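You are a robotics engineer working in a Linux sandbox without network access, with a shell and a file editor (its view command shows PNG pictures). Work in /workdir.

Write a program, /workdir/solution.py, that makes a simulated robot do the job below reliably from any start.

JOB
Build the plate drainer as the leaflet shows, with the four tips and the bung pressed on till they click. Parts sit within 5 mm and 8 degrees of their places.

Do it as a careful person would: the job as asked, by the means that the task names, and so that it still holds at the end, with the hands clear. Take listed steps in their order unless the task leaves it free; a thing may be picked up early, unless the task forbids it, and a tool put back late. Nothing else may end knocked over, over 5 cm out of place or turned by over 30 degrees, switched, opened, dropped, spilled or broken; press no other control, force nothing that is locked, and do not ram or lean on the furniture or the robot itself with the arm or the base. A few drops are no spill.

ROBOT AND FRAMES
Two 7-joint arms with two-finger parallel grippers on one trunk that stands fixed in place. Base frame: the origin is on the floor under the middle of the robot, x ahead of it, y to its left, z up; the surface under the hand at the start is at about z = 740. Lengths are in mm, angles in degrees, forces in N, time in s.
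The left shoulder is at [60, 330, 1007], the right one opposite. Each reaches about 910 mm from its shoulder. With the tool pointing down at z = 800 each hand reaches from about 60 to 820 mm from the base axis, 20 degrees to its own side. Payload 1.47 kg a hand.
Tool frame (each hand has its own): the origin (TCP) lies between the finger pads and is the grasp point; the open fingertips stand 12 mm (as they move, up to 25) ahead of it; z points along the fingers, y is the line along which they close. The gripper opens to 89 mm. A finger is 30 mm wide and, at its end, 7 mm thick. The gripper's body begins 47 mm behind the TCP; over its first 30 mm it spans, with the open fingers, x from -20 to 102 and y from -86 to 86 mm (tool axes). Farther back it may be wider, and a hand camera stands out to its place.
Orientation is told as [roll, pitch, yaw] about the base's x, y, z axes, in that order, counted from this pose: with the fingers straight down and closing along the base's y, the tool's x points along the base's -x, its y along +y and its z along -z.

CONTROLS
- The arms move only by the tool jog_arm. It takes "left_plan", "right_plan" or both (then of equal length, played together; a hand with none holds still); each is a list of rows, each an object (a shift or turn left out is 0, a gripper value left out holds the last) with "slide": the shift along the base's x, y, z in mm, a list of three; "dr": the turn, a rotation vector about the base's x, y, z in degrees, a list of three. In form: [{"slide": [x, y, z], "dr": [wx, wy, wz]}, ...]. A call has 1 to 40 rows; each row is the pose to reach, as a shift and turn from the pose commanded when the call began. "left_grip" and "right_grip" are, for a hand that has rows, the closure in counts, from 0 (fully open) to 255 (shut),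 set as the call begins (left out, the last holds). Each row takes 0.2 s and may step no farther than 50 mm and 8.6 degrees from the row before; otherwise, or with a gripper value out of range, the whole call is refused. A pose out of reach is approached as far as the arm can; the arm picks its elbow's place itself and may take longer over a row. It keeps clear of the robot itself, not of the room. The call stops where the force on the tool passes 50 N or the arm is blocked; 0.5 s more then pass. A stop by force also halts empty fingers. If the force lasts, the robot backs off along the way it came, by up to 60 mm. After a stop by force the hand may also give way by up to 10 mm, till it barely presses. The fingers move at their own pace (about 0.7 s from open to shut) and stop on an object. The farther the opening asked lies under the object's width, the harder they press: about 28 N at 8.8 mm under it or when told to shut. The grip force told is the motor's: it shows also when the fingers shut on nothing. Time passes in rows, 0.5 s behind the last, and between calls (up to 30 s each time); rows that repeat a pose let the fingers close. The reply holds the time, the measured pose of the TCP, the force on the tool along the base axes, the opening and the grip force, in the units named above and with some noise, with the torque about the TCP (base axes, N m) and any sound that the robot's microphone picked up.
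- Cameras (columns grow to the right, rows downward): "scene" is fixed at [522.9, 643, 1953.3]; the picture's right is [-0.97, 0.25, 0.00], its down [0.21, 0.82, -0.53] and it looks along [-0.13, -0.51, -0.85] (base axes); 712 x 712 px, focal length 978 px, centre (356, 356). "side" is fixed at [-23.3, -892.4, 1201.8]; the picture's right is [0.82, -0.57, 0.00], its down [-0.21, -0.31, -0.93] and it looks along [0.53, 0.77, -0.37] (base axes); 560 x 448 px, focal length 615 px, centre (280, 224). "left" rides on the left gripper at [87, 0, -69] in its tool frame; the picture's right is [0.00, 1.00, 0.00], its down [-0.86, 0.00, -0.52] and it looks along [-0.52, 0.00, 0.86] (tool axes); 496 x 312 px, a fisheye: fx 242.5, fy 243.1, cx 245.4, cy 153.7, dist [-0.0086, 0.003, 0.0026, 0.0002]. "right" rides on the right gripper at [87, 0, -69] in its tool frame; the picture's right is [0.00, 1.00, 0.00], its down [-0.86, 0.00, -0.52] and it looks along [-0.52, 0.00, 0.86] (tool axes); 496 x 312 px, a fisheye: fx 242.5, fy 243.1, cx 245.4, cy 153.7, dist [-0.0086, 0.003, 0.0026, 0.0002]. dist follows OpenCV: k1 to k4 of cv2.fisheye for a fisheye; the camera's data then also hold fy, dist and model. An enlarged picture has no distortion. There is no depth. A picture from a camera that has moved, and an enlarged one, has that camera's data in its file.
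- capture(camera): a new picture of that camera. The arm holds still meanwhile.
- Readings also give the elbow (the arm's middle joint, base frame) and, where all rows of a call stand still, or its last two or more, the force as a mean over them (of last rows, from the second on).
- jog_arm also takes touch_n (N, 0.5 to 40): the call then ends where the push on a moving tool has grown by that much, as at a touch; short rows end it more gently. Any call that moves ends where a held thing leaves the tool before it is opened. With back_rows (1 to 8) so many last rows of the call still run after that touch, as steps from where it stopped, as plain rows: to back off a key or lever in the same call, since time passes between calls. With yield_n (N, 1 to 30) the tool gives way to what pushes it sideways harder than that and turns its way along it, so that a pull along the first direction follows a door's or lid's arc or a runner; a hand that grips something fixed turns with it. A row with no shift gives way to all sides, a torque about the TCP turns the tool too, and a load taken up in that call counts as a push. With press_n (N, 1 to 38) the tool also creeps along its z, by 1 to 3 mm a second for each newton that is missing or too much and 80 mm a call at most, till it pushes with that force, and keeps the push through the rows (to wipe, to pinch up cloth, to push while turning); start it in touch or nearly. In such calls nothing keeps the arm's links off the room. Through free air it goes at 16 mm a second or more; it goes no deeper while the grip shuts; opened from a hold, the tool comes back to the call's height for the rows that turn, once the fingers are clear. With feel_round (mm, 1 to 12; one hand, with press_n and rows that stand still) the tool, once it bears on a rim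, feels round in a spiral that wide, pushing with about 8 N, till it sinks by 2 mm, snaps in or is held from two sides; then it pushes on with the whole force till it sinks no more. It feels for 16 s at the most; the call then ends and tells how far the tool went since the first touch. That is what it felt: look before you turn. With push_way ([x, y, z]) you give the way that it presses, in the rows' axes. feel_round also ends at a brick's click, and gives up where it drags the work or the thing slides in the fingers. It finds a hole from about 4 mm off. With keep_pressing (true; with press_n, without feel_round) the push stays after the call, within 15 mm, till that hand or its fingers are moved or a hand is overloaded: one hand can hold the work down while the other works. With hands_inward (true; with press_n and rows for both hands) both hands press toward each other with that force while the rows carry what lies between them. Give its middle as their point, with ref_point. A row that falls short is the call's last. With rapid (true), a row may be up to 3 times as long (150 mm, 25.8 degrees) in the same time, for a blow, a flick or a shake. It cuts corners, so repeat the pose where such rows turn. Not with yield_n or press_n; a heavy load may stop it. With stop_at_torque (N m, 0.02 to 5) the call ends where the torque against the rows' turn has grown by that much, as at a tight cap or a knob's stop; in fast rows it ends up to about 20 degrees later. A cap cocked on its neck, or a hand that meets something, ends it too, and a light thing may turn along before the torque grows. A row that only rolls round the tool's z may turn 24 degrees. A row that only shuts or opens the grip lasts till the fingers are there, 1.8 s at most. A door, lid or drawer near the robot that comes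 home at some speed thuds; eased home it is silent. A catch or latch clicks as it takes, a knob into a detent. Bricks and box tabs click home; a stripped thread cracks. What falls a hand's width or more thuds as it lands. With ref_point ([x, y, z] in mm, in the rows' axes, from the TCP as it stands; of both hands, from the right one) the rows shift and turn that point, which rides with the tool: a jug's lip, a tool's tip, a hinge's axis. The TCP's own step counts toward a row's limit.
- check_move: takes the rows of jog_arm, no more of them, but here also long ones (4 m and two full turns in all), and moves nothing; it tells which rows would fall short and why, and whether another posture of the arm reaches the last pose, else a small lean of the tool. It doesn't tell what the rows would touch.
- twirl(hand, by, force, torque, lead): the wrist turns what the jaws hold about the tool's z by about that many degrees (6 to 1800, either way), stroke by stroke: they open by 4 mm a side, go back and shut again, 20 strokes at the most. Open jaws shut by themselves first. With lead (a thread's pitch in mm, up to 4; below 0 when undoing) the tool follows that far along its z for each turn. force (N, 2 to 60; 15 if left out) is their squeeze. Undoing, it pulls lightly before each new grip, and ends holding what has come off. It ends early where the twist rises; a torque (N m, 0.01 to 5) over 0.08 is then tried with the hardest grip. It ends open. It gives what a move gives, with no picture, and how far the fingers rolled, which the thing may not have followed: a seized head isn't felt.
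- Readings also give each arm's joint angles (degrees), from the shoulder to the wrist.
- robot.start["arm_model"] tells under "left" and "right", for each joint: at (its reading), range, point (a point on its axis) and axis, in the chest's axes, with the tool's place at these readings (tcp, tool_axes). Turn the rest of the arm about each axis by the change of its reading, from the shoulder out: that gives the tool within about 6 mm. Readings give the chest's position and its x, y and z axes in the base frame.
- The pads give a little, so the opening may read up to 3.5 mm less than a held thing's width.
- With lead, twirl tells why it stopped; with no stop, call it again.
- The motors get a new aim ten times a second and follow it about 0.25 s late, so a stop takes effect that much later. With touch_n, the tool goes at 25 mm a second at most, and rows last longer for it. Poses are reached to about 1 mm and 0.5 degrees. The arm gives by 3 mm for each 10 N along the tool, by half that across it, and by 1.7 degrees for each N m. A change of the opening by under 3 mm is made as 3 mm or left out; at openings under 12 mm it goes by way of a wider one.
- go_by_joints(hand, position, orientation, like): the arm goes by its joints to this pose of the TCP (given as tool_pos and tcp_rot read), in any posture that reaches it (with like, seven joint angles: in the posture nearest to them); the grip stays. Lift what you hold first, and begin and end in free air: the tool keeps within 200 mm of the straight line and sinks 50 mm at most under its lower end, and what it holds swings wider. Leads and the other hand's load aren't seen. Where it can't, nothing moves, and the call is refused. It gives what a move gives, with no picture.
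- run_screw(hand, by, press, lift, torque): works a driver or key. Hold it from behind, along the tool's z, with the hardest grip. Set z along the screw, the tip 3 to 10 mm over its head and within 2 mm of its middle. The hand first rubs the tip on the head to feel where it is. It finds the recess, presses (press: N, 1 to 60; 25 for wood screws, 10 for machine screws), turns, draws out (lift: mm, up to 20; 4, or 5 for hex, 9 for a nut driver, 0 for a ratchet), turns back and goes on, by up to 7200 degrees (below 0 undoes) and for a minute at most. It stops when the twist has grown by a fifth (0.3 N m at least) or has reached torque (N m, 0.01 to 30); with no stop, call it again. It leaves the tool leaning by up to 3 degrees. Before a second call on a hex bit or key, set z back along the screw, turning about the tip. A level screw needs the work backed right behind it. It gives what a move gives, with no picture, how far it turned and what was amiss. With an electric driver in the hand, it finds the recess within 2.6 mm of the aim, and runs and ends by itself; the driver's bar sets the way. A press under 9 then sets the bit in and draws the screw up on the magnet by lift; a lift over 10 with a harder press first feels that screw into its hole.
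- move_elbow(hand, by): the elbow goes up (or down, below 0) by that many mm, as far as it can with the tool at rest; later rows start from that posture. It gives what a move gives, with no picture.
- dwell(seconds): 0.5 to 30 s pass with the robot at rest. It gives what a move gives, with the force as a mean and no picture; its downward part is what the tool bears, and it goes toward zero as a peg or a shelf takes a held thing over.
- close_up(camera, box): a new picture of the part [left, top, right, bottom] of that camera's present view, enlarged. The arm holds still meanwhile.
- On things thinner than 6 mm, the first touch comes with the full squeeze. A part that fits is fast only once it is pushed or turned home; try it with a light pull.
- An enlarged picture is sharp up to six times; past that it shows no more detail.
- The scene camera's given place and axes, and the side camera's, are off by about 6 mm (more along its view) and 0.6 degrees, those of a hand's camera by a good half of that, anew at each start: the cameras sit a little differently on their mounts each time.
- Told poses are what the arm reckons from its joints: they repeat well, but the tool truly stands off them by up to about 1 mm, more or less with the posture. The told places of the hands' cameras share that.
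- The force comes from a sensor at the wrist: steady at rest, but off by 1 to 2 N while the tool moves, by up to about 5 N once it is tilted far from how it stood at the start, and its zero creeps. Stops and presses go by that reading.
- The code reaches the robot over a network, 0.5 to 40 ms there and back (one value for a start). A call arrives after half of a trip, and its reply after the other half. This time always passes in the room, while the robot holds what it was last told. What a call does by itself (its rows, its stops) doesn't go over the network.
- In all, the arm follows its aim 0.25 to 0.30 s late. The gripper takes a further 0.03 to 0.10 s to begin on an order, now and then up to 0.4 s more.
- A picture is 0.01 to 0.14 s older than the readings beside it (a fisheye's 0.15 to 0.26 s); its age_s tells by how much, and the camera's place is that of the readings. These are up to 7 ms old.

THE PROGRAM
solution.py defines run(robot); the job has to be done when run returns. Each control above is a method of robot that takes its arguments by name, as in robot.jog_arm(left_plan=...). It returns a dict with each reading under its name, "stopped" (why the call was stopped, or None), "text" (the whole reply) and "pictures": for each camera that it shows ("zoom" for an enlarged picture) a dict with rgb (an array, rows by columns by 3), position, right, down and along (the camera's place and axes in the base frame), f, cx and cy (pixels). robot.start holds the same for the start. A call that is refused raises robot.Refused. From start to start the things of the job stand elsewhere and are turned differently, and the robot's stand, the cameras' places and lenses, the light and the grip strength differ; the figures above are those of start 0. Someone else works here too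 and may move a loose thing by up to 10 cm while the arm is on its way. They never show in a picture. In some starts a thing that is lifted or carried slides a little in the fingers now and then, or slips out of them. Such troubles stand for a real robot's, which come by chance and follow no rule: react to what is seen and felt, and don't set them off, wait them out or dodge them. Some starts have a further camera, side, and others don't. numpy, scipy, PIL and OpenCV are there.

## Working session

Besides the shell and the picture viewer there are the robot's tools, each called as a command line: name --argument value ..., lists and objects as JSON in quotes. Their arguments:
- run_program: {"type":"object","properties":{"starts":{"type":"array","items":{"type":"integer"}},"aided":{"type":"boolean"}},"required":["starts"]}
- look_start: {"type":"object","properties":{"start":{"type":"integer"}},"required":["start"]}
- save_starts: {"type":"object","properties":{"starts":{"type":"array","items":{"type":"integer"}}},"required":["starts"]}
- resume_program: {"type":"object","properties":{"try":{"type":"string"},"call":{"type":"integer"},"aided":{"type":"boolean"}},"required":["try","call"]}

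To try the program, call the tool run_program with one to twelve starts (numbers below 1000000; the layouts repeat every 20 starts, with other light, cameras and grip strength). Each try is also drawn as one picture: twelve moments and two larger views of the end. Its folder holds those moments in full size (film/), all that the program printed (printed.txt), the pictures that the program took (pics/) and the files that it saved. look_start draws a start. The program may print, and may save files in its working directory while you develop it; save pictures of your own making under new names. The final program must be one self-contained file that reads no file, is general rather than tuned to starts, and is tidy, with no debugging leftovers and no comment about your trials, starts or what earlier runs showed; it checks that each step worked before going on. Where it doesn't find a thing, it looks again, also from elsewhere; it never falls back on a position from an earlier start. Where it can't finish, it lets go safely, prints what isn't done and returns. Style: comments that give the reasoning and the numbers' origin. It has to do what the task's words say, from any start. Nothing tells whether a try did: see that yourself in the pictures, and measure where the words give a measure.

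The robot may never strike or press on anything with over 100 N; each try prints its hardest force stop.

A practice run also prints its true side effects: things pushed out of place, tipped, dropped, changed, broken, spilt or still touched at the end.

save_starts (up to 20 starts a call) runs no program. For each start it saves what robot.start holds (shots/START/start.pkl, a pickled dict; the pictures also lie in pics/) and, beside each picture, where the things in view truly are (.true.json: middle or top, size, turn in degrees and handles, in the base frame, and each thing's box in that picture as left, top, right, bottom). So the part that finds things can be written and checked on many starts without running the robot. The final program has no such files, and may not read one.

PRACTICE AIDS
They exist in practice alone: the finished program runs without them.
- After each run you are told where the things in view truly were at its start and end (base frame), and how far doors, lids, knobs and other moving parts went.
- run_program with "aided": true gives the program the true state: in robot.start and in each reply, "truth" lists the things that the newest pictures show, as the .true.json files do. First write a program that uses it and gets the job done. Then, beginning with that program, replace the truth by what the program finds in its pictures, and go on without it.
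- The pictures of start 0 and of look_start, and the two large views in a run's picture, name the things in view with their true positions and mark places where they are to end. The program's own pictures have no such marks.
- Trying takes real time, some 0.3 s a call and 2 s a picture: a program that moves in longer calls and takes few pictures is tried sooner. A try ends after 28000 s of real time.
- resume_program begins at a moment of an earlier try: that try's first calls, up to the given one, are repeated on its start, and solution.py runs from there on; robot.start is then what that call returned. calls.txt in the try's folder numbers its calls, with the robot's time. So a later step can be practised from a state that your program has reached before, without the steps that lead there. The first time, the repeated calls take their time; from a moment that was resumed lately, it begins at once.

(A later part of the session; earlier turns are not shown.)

View /workdir/tmp/a.png

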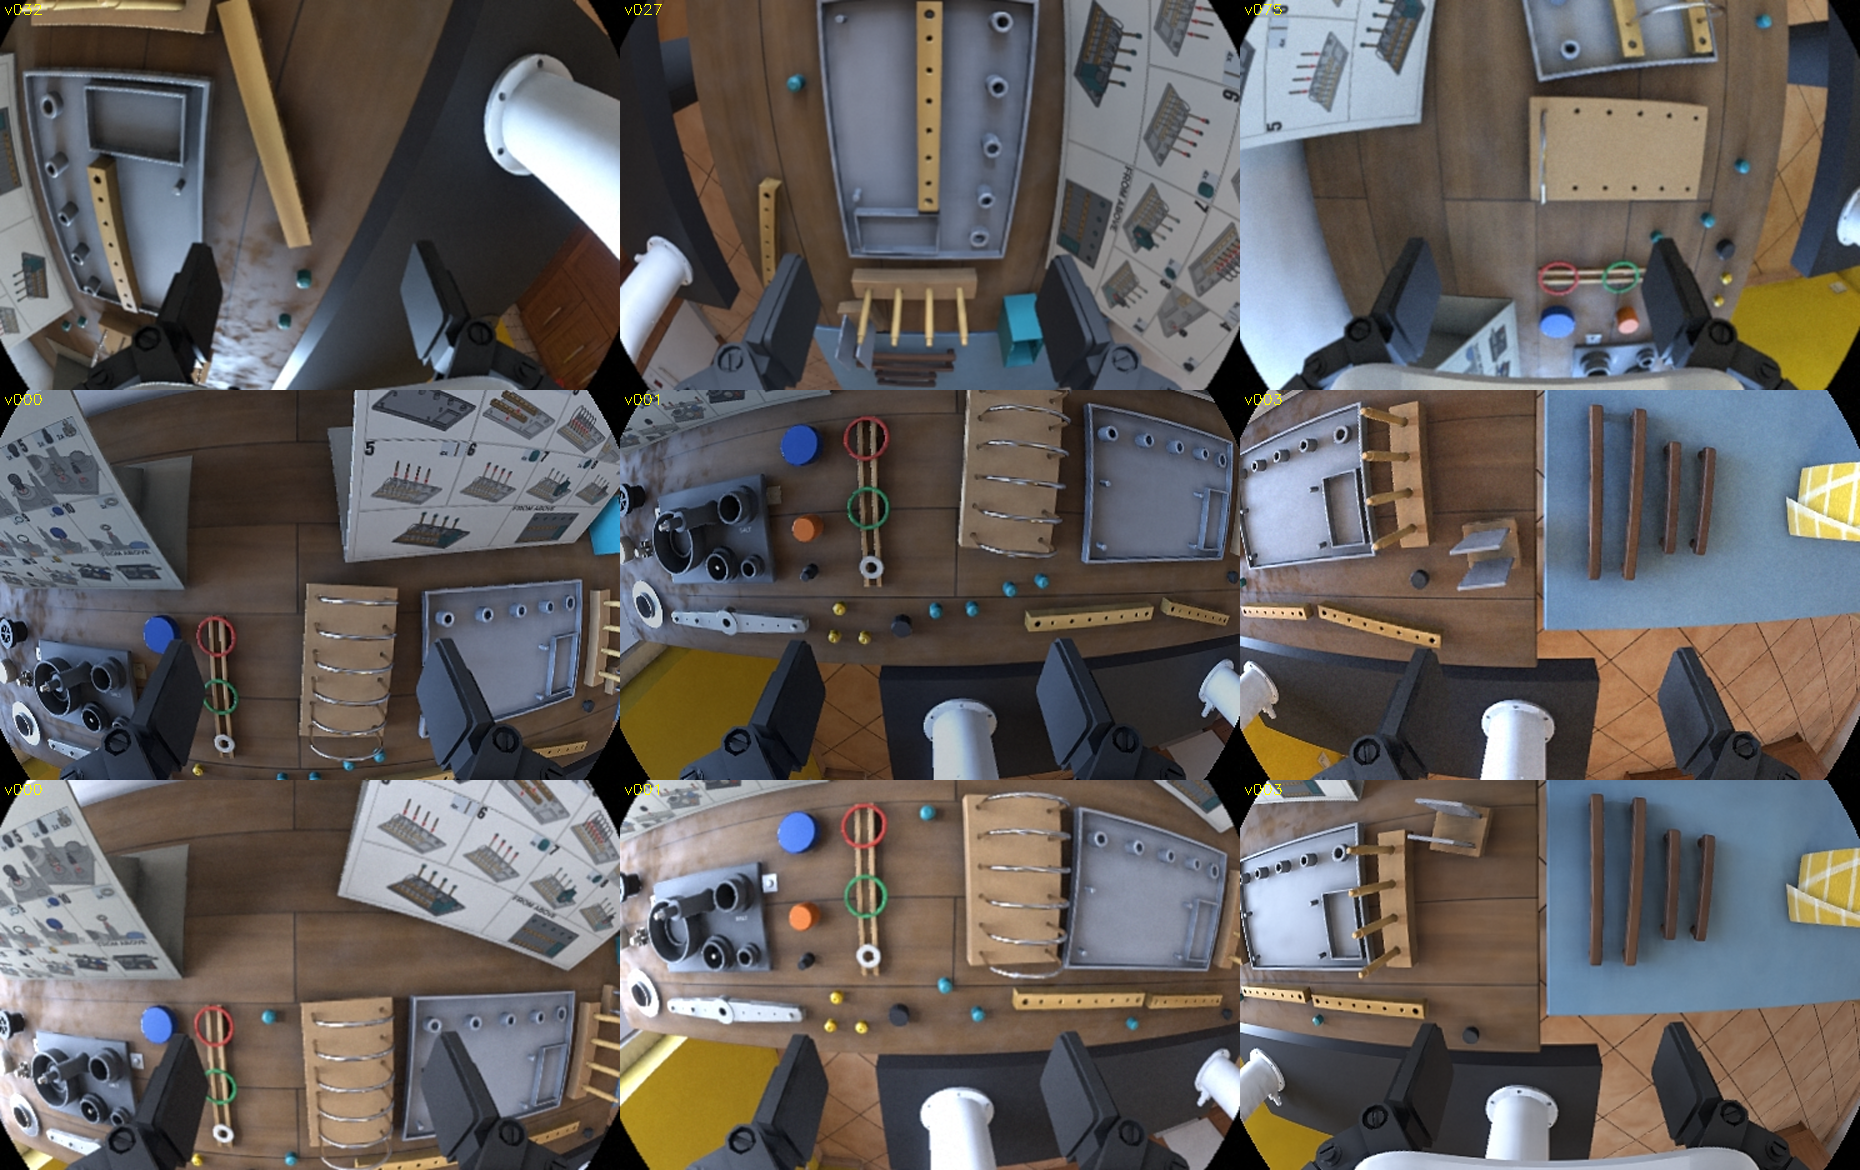

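```bash
cd /workdir && wc -l src/* && cat mk.sh && cat src/p1_geom.py src/p1b_kit.py
```

```text
   24 src/dbg0.py
   39 src/dbg1.py
   15 src/e_press.py
   38 src/e_survey.py
  308 src/p1_geom.py
   73 src/p1b_kit.py
  179 src/p2_view.py
  122 src/p2b_search.py
  124 src/p3_hand.py
  448 src/p4_job.py
 1370 total
#!/bin/sh
cd /workdir/src
cat p1_geom.py p1b_kit.py p2_view.py p2b_search.py p3_hand.py p4_job.py > ../final.py
cat ../final.py dbg0.py dbg1.py $1 > ../solution.py
cd ..; python3 -c "import solution"
"""Builds the plate drainer in the order of its leaflet.

Lengths are in mm, angles in degrees, forces in N. A pose is a 4 x 4 matrix, in the
robot's base frame unless said otherwise.
"""
import functools
import itertools
from dataclasses import dataclass

import cv2
import numpy as np
from numpy.linalg import inv, norm
from scipy.optimize import least_squares
from scipy.spatial.transform import Rotation

TABLE = 740.0


class Trouble(Exception):
    """A step did not go as it should."""


# ---------------------------------------------------------------- poses

DOWN = np.diag([1.0, -1.0, -1.0, 1.0])  # fingers down, camera on the +x side


def pose(at=(0, 0, 0), turn=(0, 0, 0)):
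    """The pose with this place and rotation vector."""
    T = np.eye(4)
    T[:3, :3] = cv2.Rodrigues(np.radians(np.array(turn, float)))[0]
    T[:3, 3] = at
    return T


def flat(x, y, z, yaw=0.0):
    return pose((x, y, z), (0, 0, yaw))


def raised(T, by):
    return flat(0, 0, by) @ T


def twist(T):
    """The inverse of pose(): place and rotation vector as six numbers."""
    return np.r_[T[:3, 3], Rotation.from_matrix(T[:3, :3]).as_rotvec(degrees=True)]


def apply(T, points):
    return np.asarray(points, float) @ T[:3, :3].T + T[:3, 3]


def ramp(value, low, high):
    return np.clip((value - low) / (high - low), 0, 1)


def wrap(angle):
    return (angle + 180) % 360 - 180


def yaw_of(T):
    """The turn about the vertical that is left when the tilt is taken out."""
    return np.degrees(np.arctan2(T[1, 0] - T[0, 1], T[0, 0] + T[1, 1]))


def tilt_of(T):
    return np.degrees(np.arccos(np.clip(T[2, 2], -1, 1)))


def tool_pose(at, heading=0.0, lean=0.0):
    """Fingers down with the camera toward `heading`, then the fingertips swung that way by `lean`."""
    return flat(*at, heading) @ DOWN @ pose(turn=(0, lean, 0))


# ---------------------------------------------------------------- shapes

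class Shape:
    """Outline points to match in pictures, and solids that hide things and stand in the way.

    A row of `edges` is a point, its tangent and a radius: the outline of a round rod lies
    that far beside its axis. A row of `solids` is a middle, three half sizes and the number of
    axes in which it is round: 0 for a box, 2 for an upright cylinder, 3 for a ball.
    """

    def __init__(self, spacing=4.0, opaque=True):
        self.spacing, self.opaque = spacing, opaque
        self.edges, self.solids = np.zeros((0, 7)), np.zeros((0, 7))

    def curve(self, points, tangents, radius=0.0):
        for side in (radius, -radius) if radius else (0.0,):
            rows = np.c_[points, np.broadcast_to(tangents, points.shape), np.full(len(points), side)]
            self.edges = np.vstack([self.edges, rows])

    def line(self, a, b, radius=0.0):
        a, along = np.array(a, float), np.subtract(b, a)
        n = max(2, round(norm(along) / self.spacing))
        self.curve(a + (np.arange(n)[:, None] + 0.5) / n * along, along / norm(along), radius)

    def ring(self, x, y, z, radius):
        n = max(12, round(2 * np.pi * radius / min(self.spacing, 2.5)))
        a = (np.arange(n) + 0.5) * 2 * np.pi / n
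        self.curve(np.c_[x + radius * np.cos(a), y + radius * np.sin(a), z + 0 * a], np.c_[-np.sin(a), np.cos(a), 0 * a])

    def rect(self, x, y, z, half_x, half_y):
        for s in (1, -1):
            self.line((x - half_x, y + s * half_y, z), (x + half_x, y + s * half_y, z))
            self.line((x + s * half_x, y - half_y, z), (x + s * half_x, y + half_y, z))

    def solid(self, x, y, half_x, half_y, z0, z1, round_in=0):
        self.solids = np.vstack([self.solids, (x, y, (z0 + z1) / 2, half_x, half_y, (z1 - z0) / 2, round_in)])

    def corners(self, x, y, half_x, half_y, z0, z1):
        for u, v in itertools.product((x - half_x, x + half_x), (y - half_y, y + half_y)):
            self.line((u, v, z0), (u, v, z1))

    def block(self, x, y, half_x, half_y, z0, z1):
        self.rect(x, y, z0, half_x, half_y)
        self.rect(x, y, z1, half_x, half_y)
        self.corners(x, y, half_x, half_y, z0, z1)
        self.solid(x, y, half_x, half_y, z0, z1)

    def walls(self, x, y, half_x, half_y, z0, z1, thickness):
        self.rect(x, y, z1, half_x, half_y)
        self.rect(x, y, z1, half_x - thickness, half_y - thickness)
        for s in (1, -1):
            self.solid(x + s * (half_x - thickness / 2), y, thickness / 2, half_y, z0, z1)
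            self.solid(x, y + s * (half_y - thickness / 2), half_x, thickness / 2, z0, z1)

    def rod(self, x, y, radius, z0, z1):
        self.line((x, y, z0), (x, y, z1), radius)
        self.solid(x, y, radius, radius, z0, z1, 2)

    def outline(self, eye):
        """The outline points as seen from `eye`, in the shape's own frame."""
        side = np.cross(self.edges[:, 3:6], eye - self.edges[:, :3])
        return self.edges[:, :3] + self.edges[:, 6:] * side / (norm(side, axis=1, keepdims=True) + 1e-9)

    def hides(self, points, eye, grow=-0.15):
        """Which points lie behind a solid; shrunk a little, a solid does not hide its own edges."""
        half, is_round = self.solids[:, 3:6] + grow, np.arange(3) < self.solids[:, 6:]
        start, ray = points[:, None] - self.solids[:, :3], (eye - points)[:, None] + 1e-9
        a, b = (-half - start) / ray, (half - start) / ray
        enter, leave = np.minimum(a, b).max(2), np.maximum(a, b).min(2)
        start, ray = start * is_round, ray * is_round
        square = (ray ** 2).sum(2) + 1e-9  # for a box the chord comes out endless
        nearest = -(start * ray).sum(2) / square
        chord = np.sqrt(np.maximum(nearest ** 2 + (half[:, 0] ** 2 - (start ** 2).sum(2)) / square, 0))
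        return (np.maximum(np.maximum(enter, nearest - chord), 0) < np.minimum(np.minimum(leave, nearest + chord), 1)).any(1)

    def distance(self, points):
        """The least distance from any of the points to any solid."""
        offset, is_round = points[:, None] - self.solids[:, :3], np.arange(3) < self.solids[:, 6:]
        straight = norm(np.maximum(abs(offset) - self.solids[:, 3:6], 0) * ~is_round, axis=2)
        return np.hypot(straight, np.maximum(norm(offset * is_round, axis=2) - self.solids[:, 3], 0)).min()

    def skin(self, step=8.0, which=slice(None)):
        """Points on the faces of the solids' bounding boxes."""
        faces = []
        for solid in np.atleast_2d(self.solids[which]):
            axes = [np.linspace(-1, 1, int(np.ceil(2 * half / step)) + 1) for half in solid[3:6]]
            grid = np.stack(np.meshgrid(*axes), -1).reshape(-1, 3)
            faces.append(solid[:3] + grid[abs(grid).max(1) == 1] * solid[3:6])
        return np.vstack(faces)


# The kit's sizes were measured in enlarged pictures from several sides. A part's origin is the
# middle of its underside. The base's x runs toward its pocket, its y toward its sockets. Nearly
# all edges have a 1 mm chamfer, so outlines are drawn that much under the true tops.
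FLOOR = 7.0
STAND_FLOOR = 4.0
SOCKETS = [(x, 68.0) for x in (-132.3, -68.3, -4.3, 59.7)]
DRAIN = (124.3, 68.0)
POCKET = (116.4, -36.2)
RAIL_SEATS = [(-38.0, 2.0), (-38.0, -82.0)]
RAIL_HOLES = [30.0 * (k - 2.5) for k in range(6)]


def base_shape():
    s = Shape()
    s.walls(0, 0, 160, 106, 0, 16.3, 4.5)
    s.solid(0, 0, 160, 106, 0, FLOOR - 1)
    for (x, y), inner, outer, top in [(at, 5.7, 9.55, 28) for at in SOCKETS] + [(DRAIN, 7.4, 12.9, 17.2)]:
        s.rod(x, y, outer, FLOOR, top)
        s.ring(x, y, top, inner)
        s.ring(x, y, top, outer)
    for (x, y), end in itertools.product(RAIL_SEATS, (-98, 98)):
        s.rod(x + end, y, 3.9, FLOOR, 22)
        s.ring(x + end, y, 22.7, 3.2)
    s.walls(*POCKET, 31.7, 51.7, 0, 18.5, 2.4)
    return s


def rail_shape():
    s = Shape()
    s.block(0, 0, 110.2, 11, 0, 21.3)
    for x, radius in [(x, 3.0) for x in RAIL_HOLES] + [(-98, 4.5), (98, 4.5)]:
        s.ring(x, 0, 21.3, radius)
    return s


def hoop_shape():
    s = Shape(3.0)
    a = (np.arange(40) + 0.5) * np.pi / 40
    arc = np.c_[42 * np.cos(a), 0 * a, 62.6 + 42 * np.sin(a)]
    s.curve(arc, np.c_[-np.sin(a), 0 * a, np.cos(a)], 2.4)
    for x, _, z in arc:
        s.solid(x, 0, 2.4, 2.4, z - 2.4, z + 2.4, 3)
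    for x in (-42, 42):
        s.rod(x, 0, 2.4, 0, 62.6)
        s.ring(x, 0, 0.3, 2.4)
    return s


def bung_shape():
    s = Shape(1.5)
    s.rod(0, 0, 7.6, 1, 9.5)
    s.rod(0, 0, 12, 9.5, 21)
    for z, radius in ((1, 7.6), (9.5, 12), (21, 12)):
        s.ring(0, 0, z, radius)
    return s


def prong_shape():
    s = Shape(2.5)
    s.rod(0, 0, 5, 0.8, 103.3)
    s.rod(0, 0, 3.45, 103.3, 113)
    for z, radius in ((0.8, 5), (103.3, 5), (113, 3.45)):
        s.ring(0, 0, z, radius)
    return s


def tip_shape():
    s = Shape(1.5)
    s.rod(0, 0, 8.2, 0.5, 15.3)
    s.solid(0, 0, 4.2, 4.2, 15.3, 18.5, 2)
    for z, radius in ((0.5, 8.2), (15.3, 8.2), (18.5, 4.2)):
        s.ring(0, 0, z, radius)
    return s


def holder_shape():
    s = Shape()
    s.walls(0, 0, 47.9, 27.9, 0, 87.3, 2.7)
    s.solid(0, 0, 47.9, 27.9, 0, 3)
    s.rect(0, 0, 0, 47.9, 27.9)
    s.corners(0, 0, 47.9, 27.9, 0, 87.3)
    return s


def divider_shape():
    s = Shape(2.0)
    s.block(0, 0, 24, 1.95, 0, 101.4)
    return s


def stand_shape(half_x, half_y, top, part=None, slots=()):
    """A wooden stand; with `part`, the outlines of those that it holds are added."""
    s = Shape()
    s.block(0, 0, half_x, half_y, 0, top)
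    for x, y in slots if part else ():
        s.edges = np.vstack([s.edges, part.edges[::2] + (x, y, STAND_FLOOR, 0, 0, 0, 0)])
    return s


def leaflet_shape():
    """An A3 card that leans back by 30 degrees from its lower edge, with its prop behind it."""
    s = Shape(8.0, opaque=False)
    s.line((0, -214, 1), (0, 214, 1))
    for y in (-214, 214):
        s.line((0, y, 1), (150, y, 260))
        s.line((1, y, 1), (40, y, 1))
    for x in np.arange(0, 150, 7.5):
        s.solid((x + 180) / 2, 0, (180 - x) / 2, 214, 0, 1.73 * x + 8)
    return s


def fingertip(opening):
    """How far the fingertips stand ahead of the TCP: the linkage swings them back as it opens."""
    return np.interp(opening, (0, 16, 36.8, 58, 72, 88.8), (25.0, 25.7, 25.05, 21.9, 18.4, 12.76))


def gripper_shape(opening):
    """The hand in its tool frame: edges of the fingers that its camera sees, and all its bulk."""
    s = Shape(1.5)
    tip, pad = fingertip(opening), opening / 2 + np.interp(opening, (36.8, 88.8), (0.26, 0.53))
    for side in (1, -1):
        s.line((-10, side * pad, tip - 0.65), (10, side * pad, tip - 0.65))
        s.line((-15.45, side * pad, tip - 30), (-15.45, side * pad, tip - 6))
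        s.line((15.45, side * (pad + 7.03), tip - 12), (15.45, side * (pad + 7.03), tip - 5))
        s.line((14.35, side * (pad + 2.6), tip - 0.68), (14.35, side * (pad + 6.2), tip - 0.68))
        s.line((7.26, side * (pad + 14.1), tip - 26), (7.26, side * (pad + 14.1), tip - 12.5))
        s.solid(0, side * (pad + 3.5), 15.5, 3.5, tip - 36, tip)
        s.solid(0, side * (pad + 7), 8, 7.2, tip - 50, tip - 11)
        s.solid(0, side * (pad + 12), 18, 12, tip - 50, tip - 33)
        s.solid(0, side * (pad + 21), 18, 21, -75, tip - 45)
    s.solid(0, 0, 24, 50, -90, -47)
    s.solid(0, 0, 40, 50, -200, -90)
    s.solid(-48, 0, 18, 22, -135, -78)
    return s


@functools.cache
def hand_bulk(opening):
    """Points on the hand's surface, with the camera and its strut, in the tool frame."""
    s = gripper_shape(opening)
    s.solid(93, 0, 21, 18, -105, -52)
    s.solid(58, 0, 18, 10, -150, -95)
    return np.vstack([s.skin(), s.skin(3.0, [0, 1, 4, 5])])  # finer on the fingers


# ---------------------------------------------------------------- the kit

@dataclass
class Look:
    """How to search for a thing: by its top edges at `height` (with this share of the score) and its colour.

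    `merit` lies between what the thing scores and what its best look-alike does.
    """
    shape: Shape
    height: float
    colour: str
    edge_share: float
    merit: float
    yaws: range = range(1)


@dataclass
class Grasp:
    tool: np.ndarray  # the tool's pose in the part's frame
    width: float
    opening: float  # before shutting and after letting go
    cost: float


@dataclass(eq=False)
class Kind:
    name: str
    shape: Shape
    look: Look = None
    turns: int = 2  # so many turns about z leave it the same; 24 stands for round
    grasps: tuple = ()
    presses: tuple = ()  # forces to try, one after the other, till it clicks


def grasps(width, slack, height, leans, places=((0, 0),), cost=0.0):
    """Grasps with the fingertips at `height`, at (x, heading) on the part. Leaning out adds up to 120 mm of reach."""
    found = []
    for (x, heading), lean in itertools.product(places, leans):
        z = max(height, 2.5 + 15.5 * np.sin(np.radians(lean)))  # a leaning finger's corner hangs lower
        tool = tool_pose((x, 0, z), heading, lean) @ pose((0, 0, -fingertip(width)))
        found.append(Grasp(tool, width, width + slack, cost + (lean / 15) ** 2 + abs(x) / 25))
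    return found


def standing(name, shape, *look, **more):
    return Kind(name, shape, Look(shape, *look), **more)


LEAFLET = standing('leaflet', leaflet_shape(), 1, 'grey', 0.3, 1.15, range(-40, 41, 2))
BASE = standing('base', base_shape(), 16.3, 'grey', 0.7, 1.35, range(0, 360, 3))
RAIL = standing('rail', rail_shape(), 21.3, 'wood', 0.5, 1.35, range(0, 180, 2),
                grasps=grasps(22, 12, 13, (0,), [(x, 0) for x in (0, -30, 30)]))
HOOP = Kind('hoop', hoop_shape(), grasps=grasps(4.8, 11, 95, (0,)) + grasps(4.8, 11, 95, (12,), cost=2))
BUNG = standing('bung', bung_shape(), 21, 'dark', 0.3, 1.15, turns=24, grasps=grasps(24, 13, 12, (0, 15)), presses=(24, 30, 36))
PRONG = Kind('prong', prong_shape(), turns=24, grasps=grasps(10, 13, 80, (0, 12, 24, 34)))
TIP = standing('tip', tip_shape(), 15.3, 'teal', 0.1, 0.9, turns=24, grasps=grasps(16.8, 12, 4, (0, 12, 24, 32)), presses=(15, 21, 28))
HOLDER = standing('holder', holder_shape(), 87.3, 'teal', 0.6, 1.2, range(0, 180, 4),
                  grasps=grasps(56, 12, 70, (0, 15, 30), [(x, 0) for x in (0, -25, 25)])
                  + grasps(3, 14, 70, (0, 15, 30), [(-46.5, 90), (46.5, 90)], cost=1.0))
DIVIDER = Kind('divider', divider_shape(), grasps=grasps(4, 12, 88, (0, 15, 28)))


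def stand(part, size, slots, *look):
    """A stand's kind, the kind of its parts and their places. It is searched for with the parts in it."""
    look = Look(stand_shape(*size, part.shape, slots), *look, range(0, 180, 3))
    return Kind(part.name + ' stand', stand_shape(*size), look), part, slots


STANDS = [stand(HOOP, (56, 100, 27), [(0, 34 * (k - 2.5)) for k in range(6)], 27, 'wood', 0.5, 1.2),
          stand(PRONG, (20, 90, 24.7), [(0, 44 * (k - 1.5)) for k in range(4)], 24.7, 'wood', 0.6, 1.2),
          stand(DIVIDER, (32, 30, 22.4), [(0, -18), (0, 18)], 105, 'grey', 0.75, 1.1)]
```

```bash
cd /workdir && cat src/p2_view.py src/p2b_search.py
```

```text
# ---------------------------------------------------------------- pictures

class View:
    """One picture of a hand camera, with the hand as it stood."""

    def __init__(self, hand, picture):
        self.hand, self.tool, self.gripper = hand, hand.pose, gripper_shape(hand.opening)
        self.rgb, self.dist = picture['rgb'], picture.get('dist')
        self.focal = np.array([picture['f'], picture.get('fy', picture['f'])])
        self.centre = np.array([picture['cx'], picture['cy']]) - 0.5  # told with pixel middles at 0.5
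        self.size = np.array(self.rgb.shape[1::-1])
        self.slopes = None

    @property
    def camera(self):
        return self.tool @ self.hand.mount

    def project(self, points):
        q = apply(inv(self.camera), points)
        if self.dist is None:
            return self.centre + self.focal * q[..., :2] / np.maximum(q[..., 2:], 1)
        r = norm(q[..., :2], axis=-1, keepdims=True) + 1e-9
        angle = np.arctan2(r, q[..., 2:])
        return self.centre + self.focal * q[..., :2] / r * angle * np.polyval([*self.dist[::-1], 1], angle ** 2)

    def inside(self, pixels):
        """The fisheye's picture is black beyond a circle as wide as the frame."""
        framed = ((pixels > 3) & (pixels < self.size - 4)).all(-1)
        return framed if self.dist is None else framed & (norm(pixels - self.centre, axis=-1) < 0.49 * self.size[0])

    def behind_fingers(self, points):
        back = inv(self.tool)
        return self.gripper.hides(apply(back, points), self.hand.mount[:3, 3], grow=0.8)

    def profiles(self, pixels, normals, offsets):
        """Along each normal: how steep the picture is, and how much that looks like this edge (up to 1)."""
        if self.slopes is None:
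            self.slopes = slopes_of(self.rgb)
        dx, dy, noise = self.slopes
        tangents = normals[:, ::-1] * (-1, 1)
        gx = gy = 0
        for beside in (-1.5, 0, 1.5):
            at = ((pixels + beside * tangents)[:, None] + offsets[:, None] * normals[:, None]).astype(np.float32)
            gx, gy = gx + cv2.remap(dx, at, None, cv2.INTER_LINEAR) / 3, gy + cv2.remap(dy, at, None, cv2.INTER_LINEAR) / 3
        nx, ny = normals[:, 0, None, None], normals[:, 1, None, None]
        across, along = ((gx * nx + gy * ny) ** 2).sum(2), ((gy * nx - gx * ny) ** 2).sum(2)
        return np.sqrt(across), np.maximum(across - 2 * along, 0) / (across + along + noise ** 2)


def slopes_of(rgb):
    """Gradients of brightness and two colour differences, and the size that mere grain gives them."""
    mix = np.float32([[1 / 3, 1 / 3, 1 / 3], [0.7, 0, -0.7], [-0.5, 1, -0.5]])
    smooth = cv2.GaussianBlur(cv2.transform(rgb.astype(np.float32), mix), (0, 0), 0.7)
    dx, dy = (cv2.Sobel(smooth, cv2.CV_32F, k, 1 - k, scale=1 / 8) for k in (1, 0))
    return dx, dy, 0.5 + 1.5 * np.median(np.sqrt((dx ** 2 + dy ** 2).sum(2))[::3, ::3])


class Outline:
    """What one view should show of a shape: pixels, normals, and how a change of pose shifts them."""

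    def __init__(self, view, shape, T, axes, others):
        eye = view.camera[:3, 3]
        own_eye = apply(inv(T), eye)
        own = shape.outline(own_eye)
        points = apply(T, own)
        pixels = view.project(points)
        keep = np.flatnonzero(view.inside(pixels))
        if shape is not view.gripper:
            keep = keep[~view.behind_fingers(points[keep])]
            for other, where in [(shape, T), *others]:
                if other.opaque:
                    back = inv(where)
                    keep = keep[~other.hides(apply(back, points[keep]), apply(back, eye))]
        points, pixels = points[keep], pixels[keep]
        slope = np.stack([view.project(points + 0.1 * axis) - pixels for axis in np.eye(3)], 2) / 0.1
        tangents = np.einsum('nij,nj->ni', slope, shape.edges[keep, 3:6] @ T[:3, :3].T)
        normals = tangents[:, ::-1] * (-1, 1) / (norm(tangents, axis=1, keepdims=True) + 1e-9)
        push = np.einsum('ni,nij->nj', normals, slope)
        scale = norm(push, axis=1)
        keep = norm(tangents, axis=1) > 0.2 * scale  # an edge seen end on has no direction
        moment = np.radians(np.cross(points - axes[:3, 3], push))
        self.view, self.pixels, self.normals, self.scale = view, pixels[keep], normals[keep], scale[keep]
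        self.shifts = np.c_[push @ axes[:3, :3], moment @ axes[:3, :3]][keep]

    def nearest_edges(self, reach):
        """Pixels from each point to the best edge within `reach` mm of it, and how clear that edge is."""
        limit = np.maximum(reach * self.scale, 1.5)[:, None]
        offsets = np.arange(-np.ceil(limit.max()) - 1, np.ceil(limit.max()) + 1.1, 0.5)
        steep, likeness = self.view.profiles(self.pixels, self.normals, offsets)
        a, b, c, offsets = steep[:, :-2], steep[:, 1:-1], steep[:, 2:], offsets[1:-1]
        likeness = likeness[:, 1:-1] * ((b >= a) & (b > c) & (abs(offsets) < 1.4 * limit))
        best = np.arange(len(b)), (likeness * np.sqrt(b) * np.exp(-(offsets / limit) ** 2)).argmax(1)
        between = 0.25 * (a - c)[best] / np.minimum((a - 2 * b + c)[best], -1e-6)
        return offsets[best[1]] + np.clip(between, -0.25, 0.25), likeness[best]


class Fit:
    """The pose near `T` at which a shape matches the views best.

    `play` is how far it may be off (one standard deviation): shifts along and turns about `axes`.
    `support` is the share of the expected outline that is really there, and `information` the
    inverse covariance that the pictures alone give.
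    """

    def __init__(self, shape, T, views, play, axes=None, others=()):
        self.axes = T @ pose(shape.edges[:, :3].mean(0)) if axes is None else axes
        self.shape, self.first, self.views, self.others = shape, T, views, others
        self.play, self.change = np.maximum(play, 1e-3), np.zeros(6)
        self.support, self.seen, self.information = 0.0, 0, np.zeros((6, 6))
        self.sample()
        for reach in (1.6, 1.1, 0.8, 0.7):
            self.refine(reach)

    @property
    def pose(self):
        return self.axes @ pose(self.change[:3], self.change[3:]) @ inv(self.axes) @ self.first

    def outlines(self):
        T, axes = self.pose, self.axes @ pose(self.change[:3])
        found = [Outline(view, self.shape, T, axes, self.others) for view in self.views]
        return [outline for outline in found if len(outline.pixels) > 3]

    def sample(self):
        """Try poses all over the play, so that refining does not settle on a neighbouring edge."""
        tables = []
        for o in self.outlines():
            span = int(min(3 * norm(o.shifts * self.play, axis=1).max(), 150)) + 3
            few = slice(None, None, 1 + len(o.pixels) // 400)
            likeness = o.view.profiles(o.pixels[few], o.normals[few], np.arange(-span, span + 1.0))[1]
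            tables.append((likeness, o.shifts[few], span, np.median(o.scale)))
        random = np.random.default_rng(0)
        for spread, blur in ((1.2, 0.8), (0.5, 0.5), (0.2, 0.3)) if tables else ():
            tries = np.vstack([self.change, self.change + spread * self.play * random.normal(size=(2500, 6))])
            score = []
            for likeness, shifts, span, scale in tables:
                smooth = cv2.GaussianBlur(likeness, (0, 1), max(blur * scale, 0.7))
                columns = np.clip(np.rint(tries @ shifts.T).astype(int) + span, 0, 2 * span)
                score.append(smooth[np.arange(len(shifts)), columns])
            self.change = tries[(np.hstack(score).mean(1) - 0.003 * ((tries / self.play) ** 2).sum(1)).argmax()]

    def refine(self, reach):
        outlines = self.outlines()
        if not outlines:
            return
        offset, clear = map(np.concatenate, zip(*(o.nearest_edges(reach) for o in outlines)))
        shifts, scale = np.vstack([o.shifts for o in outlines]), np.concatenate([o.scale for o in outlines])
        # Neighbouring points share their errors (chamfers, blur), so each counts as good to 0.6 mm only.
        trust = clear / (1 + (0.6 * scale) ** 2)
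        step = np.zeros(6)
        for _ in range(6):
            miss = (offset - shifts @ step) / np.maximum(0.35 * reach * scale, 0.5)
            weighted = shifts.T * trust / (1 + miss ** 2)
            self.information = weighted @ shifts
            step = np.linalg.solve(self.information + np.diag(self.play ** -2.0),
                                   weighted @ offset - self.change / self.play ** 2)
        self.change = self.change + step
        self.seen, self.support = len(clear), np.mean(clear / (1 + (miss / 2.5) ** 4))


def shift_over_hole(view, shape, T, hole):
    """How far a part at `T` truly is from there, judged by how much of a rail's dark hole it covers.

    Chrome mirrors whatever is behind it, so a hoop's leg has a clear outline only against a hole.
    Returns the level shift, or None where the leg's end is not in front of the hole.
    """
    step, eye = 0.15, view.camera[:3, 3]
    across = np.arange(-45, 46) * step
    offsets = np.dstack([*np.meshgrid(across, across), np.zeros((91, 91))])
    radius = norm(offsets, axis=2)
    light = cv2.remap(np.float32(view.rgb).mean(2), np.float32(view.project(hole + offsets)), None, cv2.INTER_LINEAR)
    bright = (2 * ramp(light / np.median(light[radius > 4.5]), 0.4, 0.75) - 1) * (radius < 2.6)
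    covered = shape.hides(apply(inv(T), hole + offsets.reshape(-1, 3)), apply(inv(T), eye), grow=0)
    score = cv2.matchTemplate(np.float32(2 * covered - 1).reshape(91, 91), np.float32(bright[27:-27, 27:-27]), cv2.TM_CCORR)
    row, column = np.unravel_index(score.argmax(), score.shape)
    if score.max() < 0.75 * (radius < 2.6).sum() or abs(bright.sum()) > 0.85 * (radius < 2.6).sum():
        return None
    return step * np.array([27 - column, 27 - row, 0])


# ---------------------------------------------------------------- searching the table

CELL = 2.5  # about one pixel of a wide picture at the table's far corners
GRID = np.stack(np.meshgrid(np.arange(110, 950, CELL), np.arange(-640, 660, CELL)), -1)


def colour_shares(rgb, grey):
    """How much each pixel, taken relative to the base's grey, is of each colour (0 to 1).

    The limits lie between what the kit and the table show under all lights: the table has the
    stands' hue at half their brightness, and the blue bench is a paler teal than the tips.
    """
    rgb = (rgb + np.float32(4)) / np.float32(grey)
    red, blue, light = np.log(rgb[..., 0] / rgb[..., 1]), np.log(rgb[..., 2] / rgb[..., 1]), rgb.mean(2)
    neutral = ramp(abs(red) + abs(blue), 0.42, 0.22)
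    return {'teal': ramp(red, -0.2, -0.45) * ramp(abs(blue), 0.35, 0.2),
            'wood': ramp(red - blue, 0.25, 0.4) * ramp(light, 0.55, 0.8),
            'table': ramp(red - blue, 0.15, 0.3) * ramp(red - blue, 0.95, 0.75) * ramp(light, 0.85, 0.65),
            'grey': neutral * ramp(red, -0.2, -0.1) * ramp(light, 0.35, 0.55),
            'dark': neutral * ramp(light, 0.55, 0.35)}


def overhead(views, look, others):
    """The level plane at a thing's height, drawn from all views.

    Its layers are the edges' direction (doubled angle, two layers), the thing's colour and the table's.
    """
    points = np.dstack([GRID, np.full(GRID.shape[:2], TABLE + look.height)])
    tall = [apply(T, shape.edges[:, :3]) for shape, T in others]
    tall = [outline for outline in tall if outline[:, 2].max() > TABLE + look.height + 40]
    total, weights = 0, 0
    for view in views:
        rows, columns = np.indices(view.size[::-1])
        clear = view.inside(np.dstack([columns, rows])).astype(np.uint8)
        fingers = [apply(view.tool, view.gripper.skin(which=k)) for k in range(9)]
        for outline in tall + fingers:
            cv2.fillConvexPoly(clear, cv2.convexHull(view.project(outline).astype(np.int32)), 0)
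        pixels, ray = view.project(points).astype(np.float32), view.camera[:3, 3] - points
        weight = (ray[..., 2] / norm(ray, axis=2)) ** 3  # steep looks count most
        weight *= cv2.remap(cv2.erode(clear, None), pixels, None, cv2.INTER_NEAREST)
        rgb = cv2.remap(view.rgb, pixels, None, cv2.INTER_LINEAR, borderMode=cv2.BORDER_REPLICATE)
        dx, dy, _ = slopes_of(rgb)
        energy, colours = (dx ** 2 + dy ** 2).sum(2) + 9, colour_shares(rgb, view.hand.grey)
        layers = [(dx ** 2 - dy ** 2).sum(2) / energy, (2 * dx * dy).sum(2) / energy, colours[look.colour], colours['table']]
        total, weights = total + np.dstack(layers) * weight[..., None], weights + weight
    return np.float32(total / (weights[..., None] + 0.02))


def stencil(look, yaw):
    """What `overhead` shows of a thing: its level top edges, its colour inside them and the table round about."""
    edges = look.shape.edges[(abs(look.shape.edges[:, 2] - look.height) < 3) & (abs(look.shape.edges[:, 5]) < 0.1)]
    radius = norm(edges[:, :2], axis=1).max()
    half, turn = int(radius / CELL) + 8, flat(0, 0, 0, yaw)
    cells = np.rint(apply(turn, edges[:, :3])[:, :2] / CELL + half).astype(np.int32)
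    tangents = apply(turn, edges[:, 3:6])
    layers = np.zeros((2 * half + 1, 2 * half + 1, 4), np.float32)
    angle = 2 * np.arctan2(tangents[:, 0], -tangents[:, 1])
    for k, part in enumerate((np.cos(angle), np.sin(angle))):
        np.add.at(layers[..., k], (cells[:, 1], cells[:, 0]), look.edge_share * part / len(edges))
    inner = cv2.fillConvexPoly(np.zeros(layers.shape[:2], np.uint8), cv2.convexHull(cells), 1)
    away = cv2.distanceTransform(1 - inner, cv2.DIST_L2, 5)
    around = (away > 3) & (away < 7)
    alone = 2.0 if radius < 20 else 0.7  # else the corner of a big thing passes for a small one
    layers[..., 2] = (1 - look.edge_share) * (inner / inner.sum() - alone * around / around.sum())
    layers[..., 3] = 0.25 * around / around.sum()
    return cv2.GaussianBlur(layers, (0, 0), 0.6), half


def search(look, views, count, others):
    """The `count` best (merit, fit) for a thing resting on the table, away from the other (shape, pose)."""
    layers = overhead(views, look, others)
    best, best_yaw = np.zeros(GRID.shape[:2], np.float32), np.zeros(GRID.shape[:2])
    for yaw in look.yaws:
        pattern, half = stencil(look, yaw)
        score = cv2.matchTemplate(cv2.copyMakeBorder(layers, *[half] * 4, cv2.BORDER_CONSTANT), pattern, cv2.TM_CCORR)
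        best_yaw[score > best] = yaw
        best = np.maximum(best, score)
    for shape, T in others:
        cells = (apply(T, shape.edges[:, :3])[:, :2] - GRID[0, 0]) / CELL
        cv2.fillConvexPoly(best, cv2.convexHull(np.rint(cells).astype(np.int32)), 0)
    found = []
    for _ in range(count + 5):
        cell = np.unravel_index(best.argmax(), best.shape)
        play = (2, 2, 0.5, 0, 0, 1.5 * (len(look.yaws) > 1))
        fit = Fit(look.shape, flat(*GRID[cell], TABLE, best_yaw[cell]), views, play, others=others)
        found.append((best[cell] + fit.support, fit))
        best[norm(GRID - GRID[cell], axis=2) < (18 if len(look.yaws) == 1 else 32)] = 0
    chosen = []
    for merit, fit in sorted(found, key=lambda entry: -entry[0]):
        middle = apply(fit.pose, [look.shape.solids[0, :3]])
        if all(look.shape.distance(apply(inv(other.pose), middle)) > 8 for _, other in chosen):
            chosen.append((merit, fit))
    return chosen[:count]


def calibrate(hand, base, sights, finger_views):
    """Correct the camera's mount from looks at the base from several sides and at the fingers.

    Returns the base's pose and whether all looks agree.
    """
    # Each look tells its shape's pose in the camera's frame. The arm truly stands off its told pose
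    # by some 0.4 mm and 0.06 degrees from posture to posture; the fingers ride with the camera.
    looks = [(Fit(BASE.shape, base, views, (4, 4, 4, 0.6, 0.6, 1)), (0.4,) * 3 + (0.06,) * 3) for views in sights]
    looks += [(Fit(views[0].gripper, views[0].tool, views, (1, 1, 1, 0.3, 0.3, 0.3)), (0.1,) * 6) for views in finger_views]
    told, seen = hand.mount, []
    for fit, slack in looks:
        covariance = inv(fit.information + 1e-4 * np.eye(6)) + np.diag(np.square(slack))
        seen.append((fit, fit.pose, np.linalg.cholesky(inv(covariance)).T))

    def misfits(x):
        mount, out = told @ pose(x[:3], x[3:6]), []
        for fit, T, whiten in seen:
            tool = fit.views[0].tool
            expected = base @ pose(x[6:9], x[9:]) if fit.shape is BASE.shape else tool
            out.append(whiten @ twist(inv(fit.axes) @ tool @ told @ inv(tool @ mount) @ expected @ inv(T) @ fit.axes))
        return np.r_[np.concatenate(out), x / (6, 6, 6, 0.7, 0.7, 0.7, 10, 10, 2, 0.1, 0.1, 3)]

    result = least_squares(misfits, np.zeros(12), loss='soft_l1', f_scale=2)
    hand.mount = told @ pose(result.x[:3], result.x[3:6])
    return base @ pose(result.x[6:9], result.x[9:]), abs(result.fun).max() < 6 and min(fit.support for fit, _ in looks) > 0.6
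```

```bash
cd /workdir && cat src/p3_hand.py
```

```text
# ---------------------------------------------------------------- the arms

class Hand:
    """One arm with its gripper and camera. `state` holds the newest readings and is shared by both."""

    def __init__(self, robot, name, state):
        self.robot, self.name, self.state = robot, name, state
        model = robot.start['arm_model'][name]
        self.shoulder = np.add(state['chest position'], model['point'][0])
        self.side = 1 if name == 'left' else -1
        self.roll_sign = -np.sign(np.dot(model['axis'][6], model['tool_axes'][2]))
        picture = robot.start['pictures'].get(name) or robot.capture(camera=name)['pictures'][name]
        camera = pose(picture['position'])
        camera[:3, :3] = Rotation.from_matrix(np.transpose([picture[k] for k in ('right', 'down', 'along')])).as_matrix()
        self.mount, self.lens, self.aim = inv(self.pose) @ camera, picture, self.pose
        self.grey = np.array([168, 174, 190])  # how the base's floor shows, till it has been measured

    @property
    def pose(self):
        T = pose(self.state[self.name + '_tool_pos'])
        T[:3, :3] = Rotation.from_euler('xyz', self.state[self.name + '_tcp_rot'], degrees=True).as_matrix() * (-1, 1, -1)
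        return T

    @property
    def opening(self):
        return self.state[self.name + '_opening']

    @property
    def force(self):
        return np.array(self.state[self.name + '_ft_force'])

    def bearing(self, T):
        return np.degrees(np.arctan2(T[1, 3] - self.shoulder[1], T[0, 3] - self.shoulder[0]))

    def roll(self, T):
        """About what the last joint must turn: it is at mid range with the camera away from the shoulder."""
        return wrap(yaw_of(T @ DOWN) - self.bearing(T))

    def stretch(self, T):
        """Shoulder to wrist. By the arm model the wrist is 247 mm behind the TCP and 76 mm off the tool's axis."""
        x, y, z = apply(inv(T), self.shoulder)
        return np.hypot(np.hypot(x, y) - 76, z + 247)

    def effort(self, T):
        """A cost that grows toward the ends of the arm's reach (139 to 649 mm to the wrist) and of the wrist's roll."""
        stretch, roll, tilt = self.stretch(T), abs(self.roll(T)), tilt_of(T @ DOWN)
        apart = norm(apply(T, (0, 0, -120))[:2] - self.shoulder[:2] * (1, -1))  # the other shoulder is in the way within 200 mm
        if not 220 < stretch < 636 or roll > 150 or tilt > 62 or apart < 220:
            return np.inf
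        return (np.maximum([stretch - 560, 330 - stretch, 300 - apart], 0) ** 2 / (35 ** 2, 45 ** 2, 40 ** 2)).sum() + (roll / 105) ** 4

    def within_reach(self, T):
        """The pose, drawn toward the shoulder as far as need be."""
        T = T.copy()
        for _ in range(60):
            if self.stretch(T) > 628:
                T[:2, 3] += 0.015 * (self.shoulder - T[:3, 3])[:2]
        return T

    def play(self, rows, opening=None, **options):
        """One jog through these tool poses. Returns why it stopped, or None."""
        plan = [{'slide': (T[:3, 3] - self.aim[:3, 3]).tolist(), 'dr': twist(T @ inv(self.aim))[3:].tolist()} for T in rows]
        options[self.name + '_plan'] = plan
        if opening is not None:
            options[self.name + '_grip'] = int(np.clip(round(255 * (1 - opening / 89.3)), 0, 255))
        self.state.update(self.robot.jog_arm(**options))
        # Rows count from the commanded pose, which is not told. Joint friction keeps the tool up to
        # 0.5 mm off it, either way; taking over half of each miss corrects that without hunting.
        miss = twist(inv(rows[-1]) @ self.pose)
        astray = self.state['stopped'] or 'press_n' in options or norm(miss) > 2.5
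        self.aim = self.pose if astray else rows[-1] @ pose(miss[:3] / 2, miss[3:] / 2)
        return self.state['stopped']

    def route(self, start, goal, step, heading):
        """Rows on a straight line from `start`, whose heading is told unwrapped, and the heading they end at."""
        ends = []
        for T, yaw in ((start, heading), (goal, self.bearing(goal) + self.roll(goal))):
            ends.append(np.r_[T[:3, 3], twist(flat(0, 0, 0, -yaw) @ T @ DOWN)[3:], yaw])
        way = ends[1] - ends[0]
        n = int(np.ceil(max(norm(way[:3]) / step, norm(way[3:]) / 8, 1)))
        steps = ends[0] + np.arange(1, n + 1)[:, None] / n * way
        return [flat(*s[:3], s[6]) @ pose(turn=s[3:6]) @ DOWN for s in steps], ends[1][6]

    def rows(self, goals, step):
        """Through the goals in straight lines, the wrist turning the way that its range allows."""
        near = self.bearing(self.aim) + self.roll_sign * self.state[self.name + '_joint angles'][6]
        rows, heading = [self.aim], near + wrap(yaw_of(self.aim @ DOWN) - near)
        for goal in goals:
            leg, heading = self.route(rows[-1], goal, step, heading)
            rows += leg + [goal]  # the arm lags: a repeated row keeps the corner
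        return rows[1:]

    def move(self, *goals, step=45.0, opening=None, **options):
        rows = self.rows(goals, step)
        for k in range(0, len(rows), 21):  # 21 rows turn by less than 180 degrees
            if self.play(rows[k:k + 21], opening, **options):
                return self.state['stopped']
        return None

    def travel(self, *goals, **options):
        """A move through free air, which has to arrive."""
        for way in (goals, goals[-1:]):
            stopped = self.move(*way, **options)
            if stopped:
                break
            if norm(self.pose[:3, 3] - goals[-1][:3, 3]) < 4:
                return
        raise Trouble(f'the {self.name} hand did not arrive ({stopped or "out of reach"})')

    def grip(self, opening):
        self.play([self.aim] * 2, opening)

    def look(self, points=None):
        """A wide picture, or one enlarged (six times at most) to just hold these points."""
        if points is None:
            return View(self, self.robot.capture(camera=self.name)['pictures'][self.name])
        wide = View(self, self.lens)
        pixels = np.clip(wide.project(points), 0, wide.size)
        half = np.clip(np.ptp(pixels, axis=0).max() / 2 + 12, wide.size[0] / 12, wide.size[1] / 2)
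        middle = np.clip((pixels.min(0) + pixels.max(0)) / 2, half, wide.size - half)
        box = [int(v) for v in (*(middle - half), *(middle + half))]
        return View(self, self.robot.close_up(camera=self.name, box=box)['pictures']['zoom'])
```

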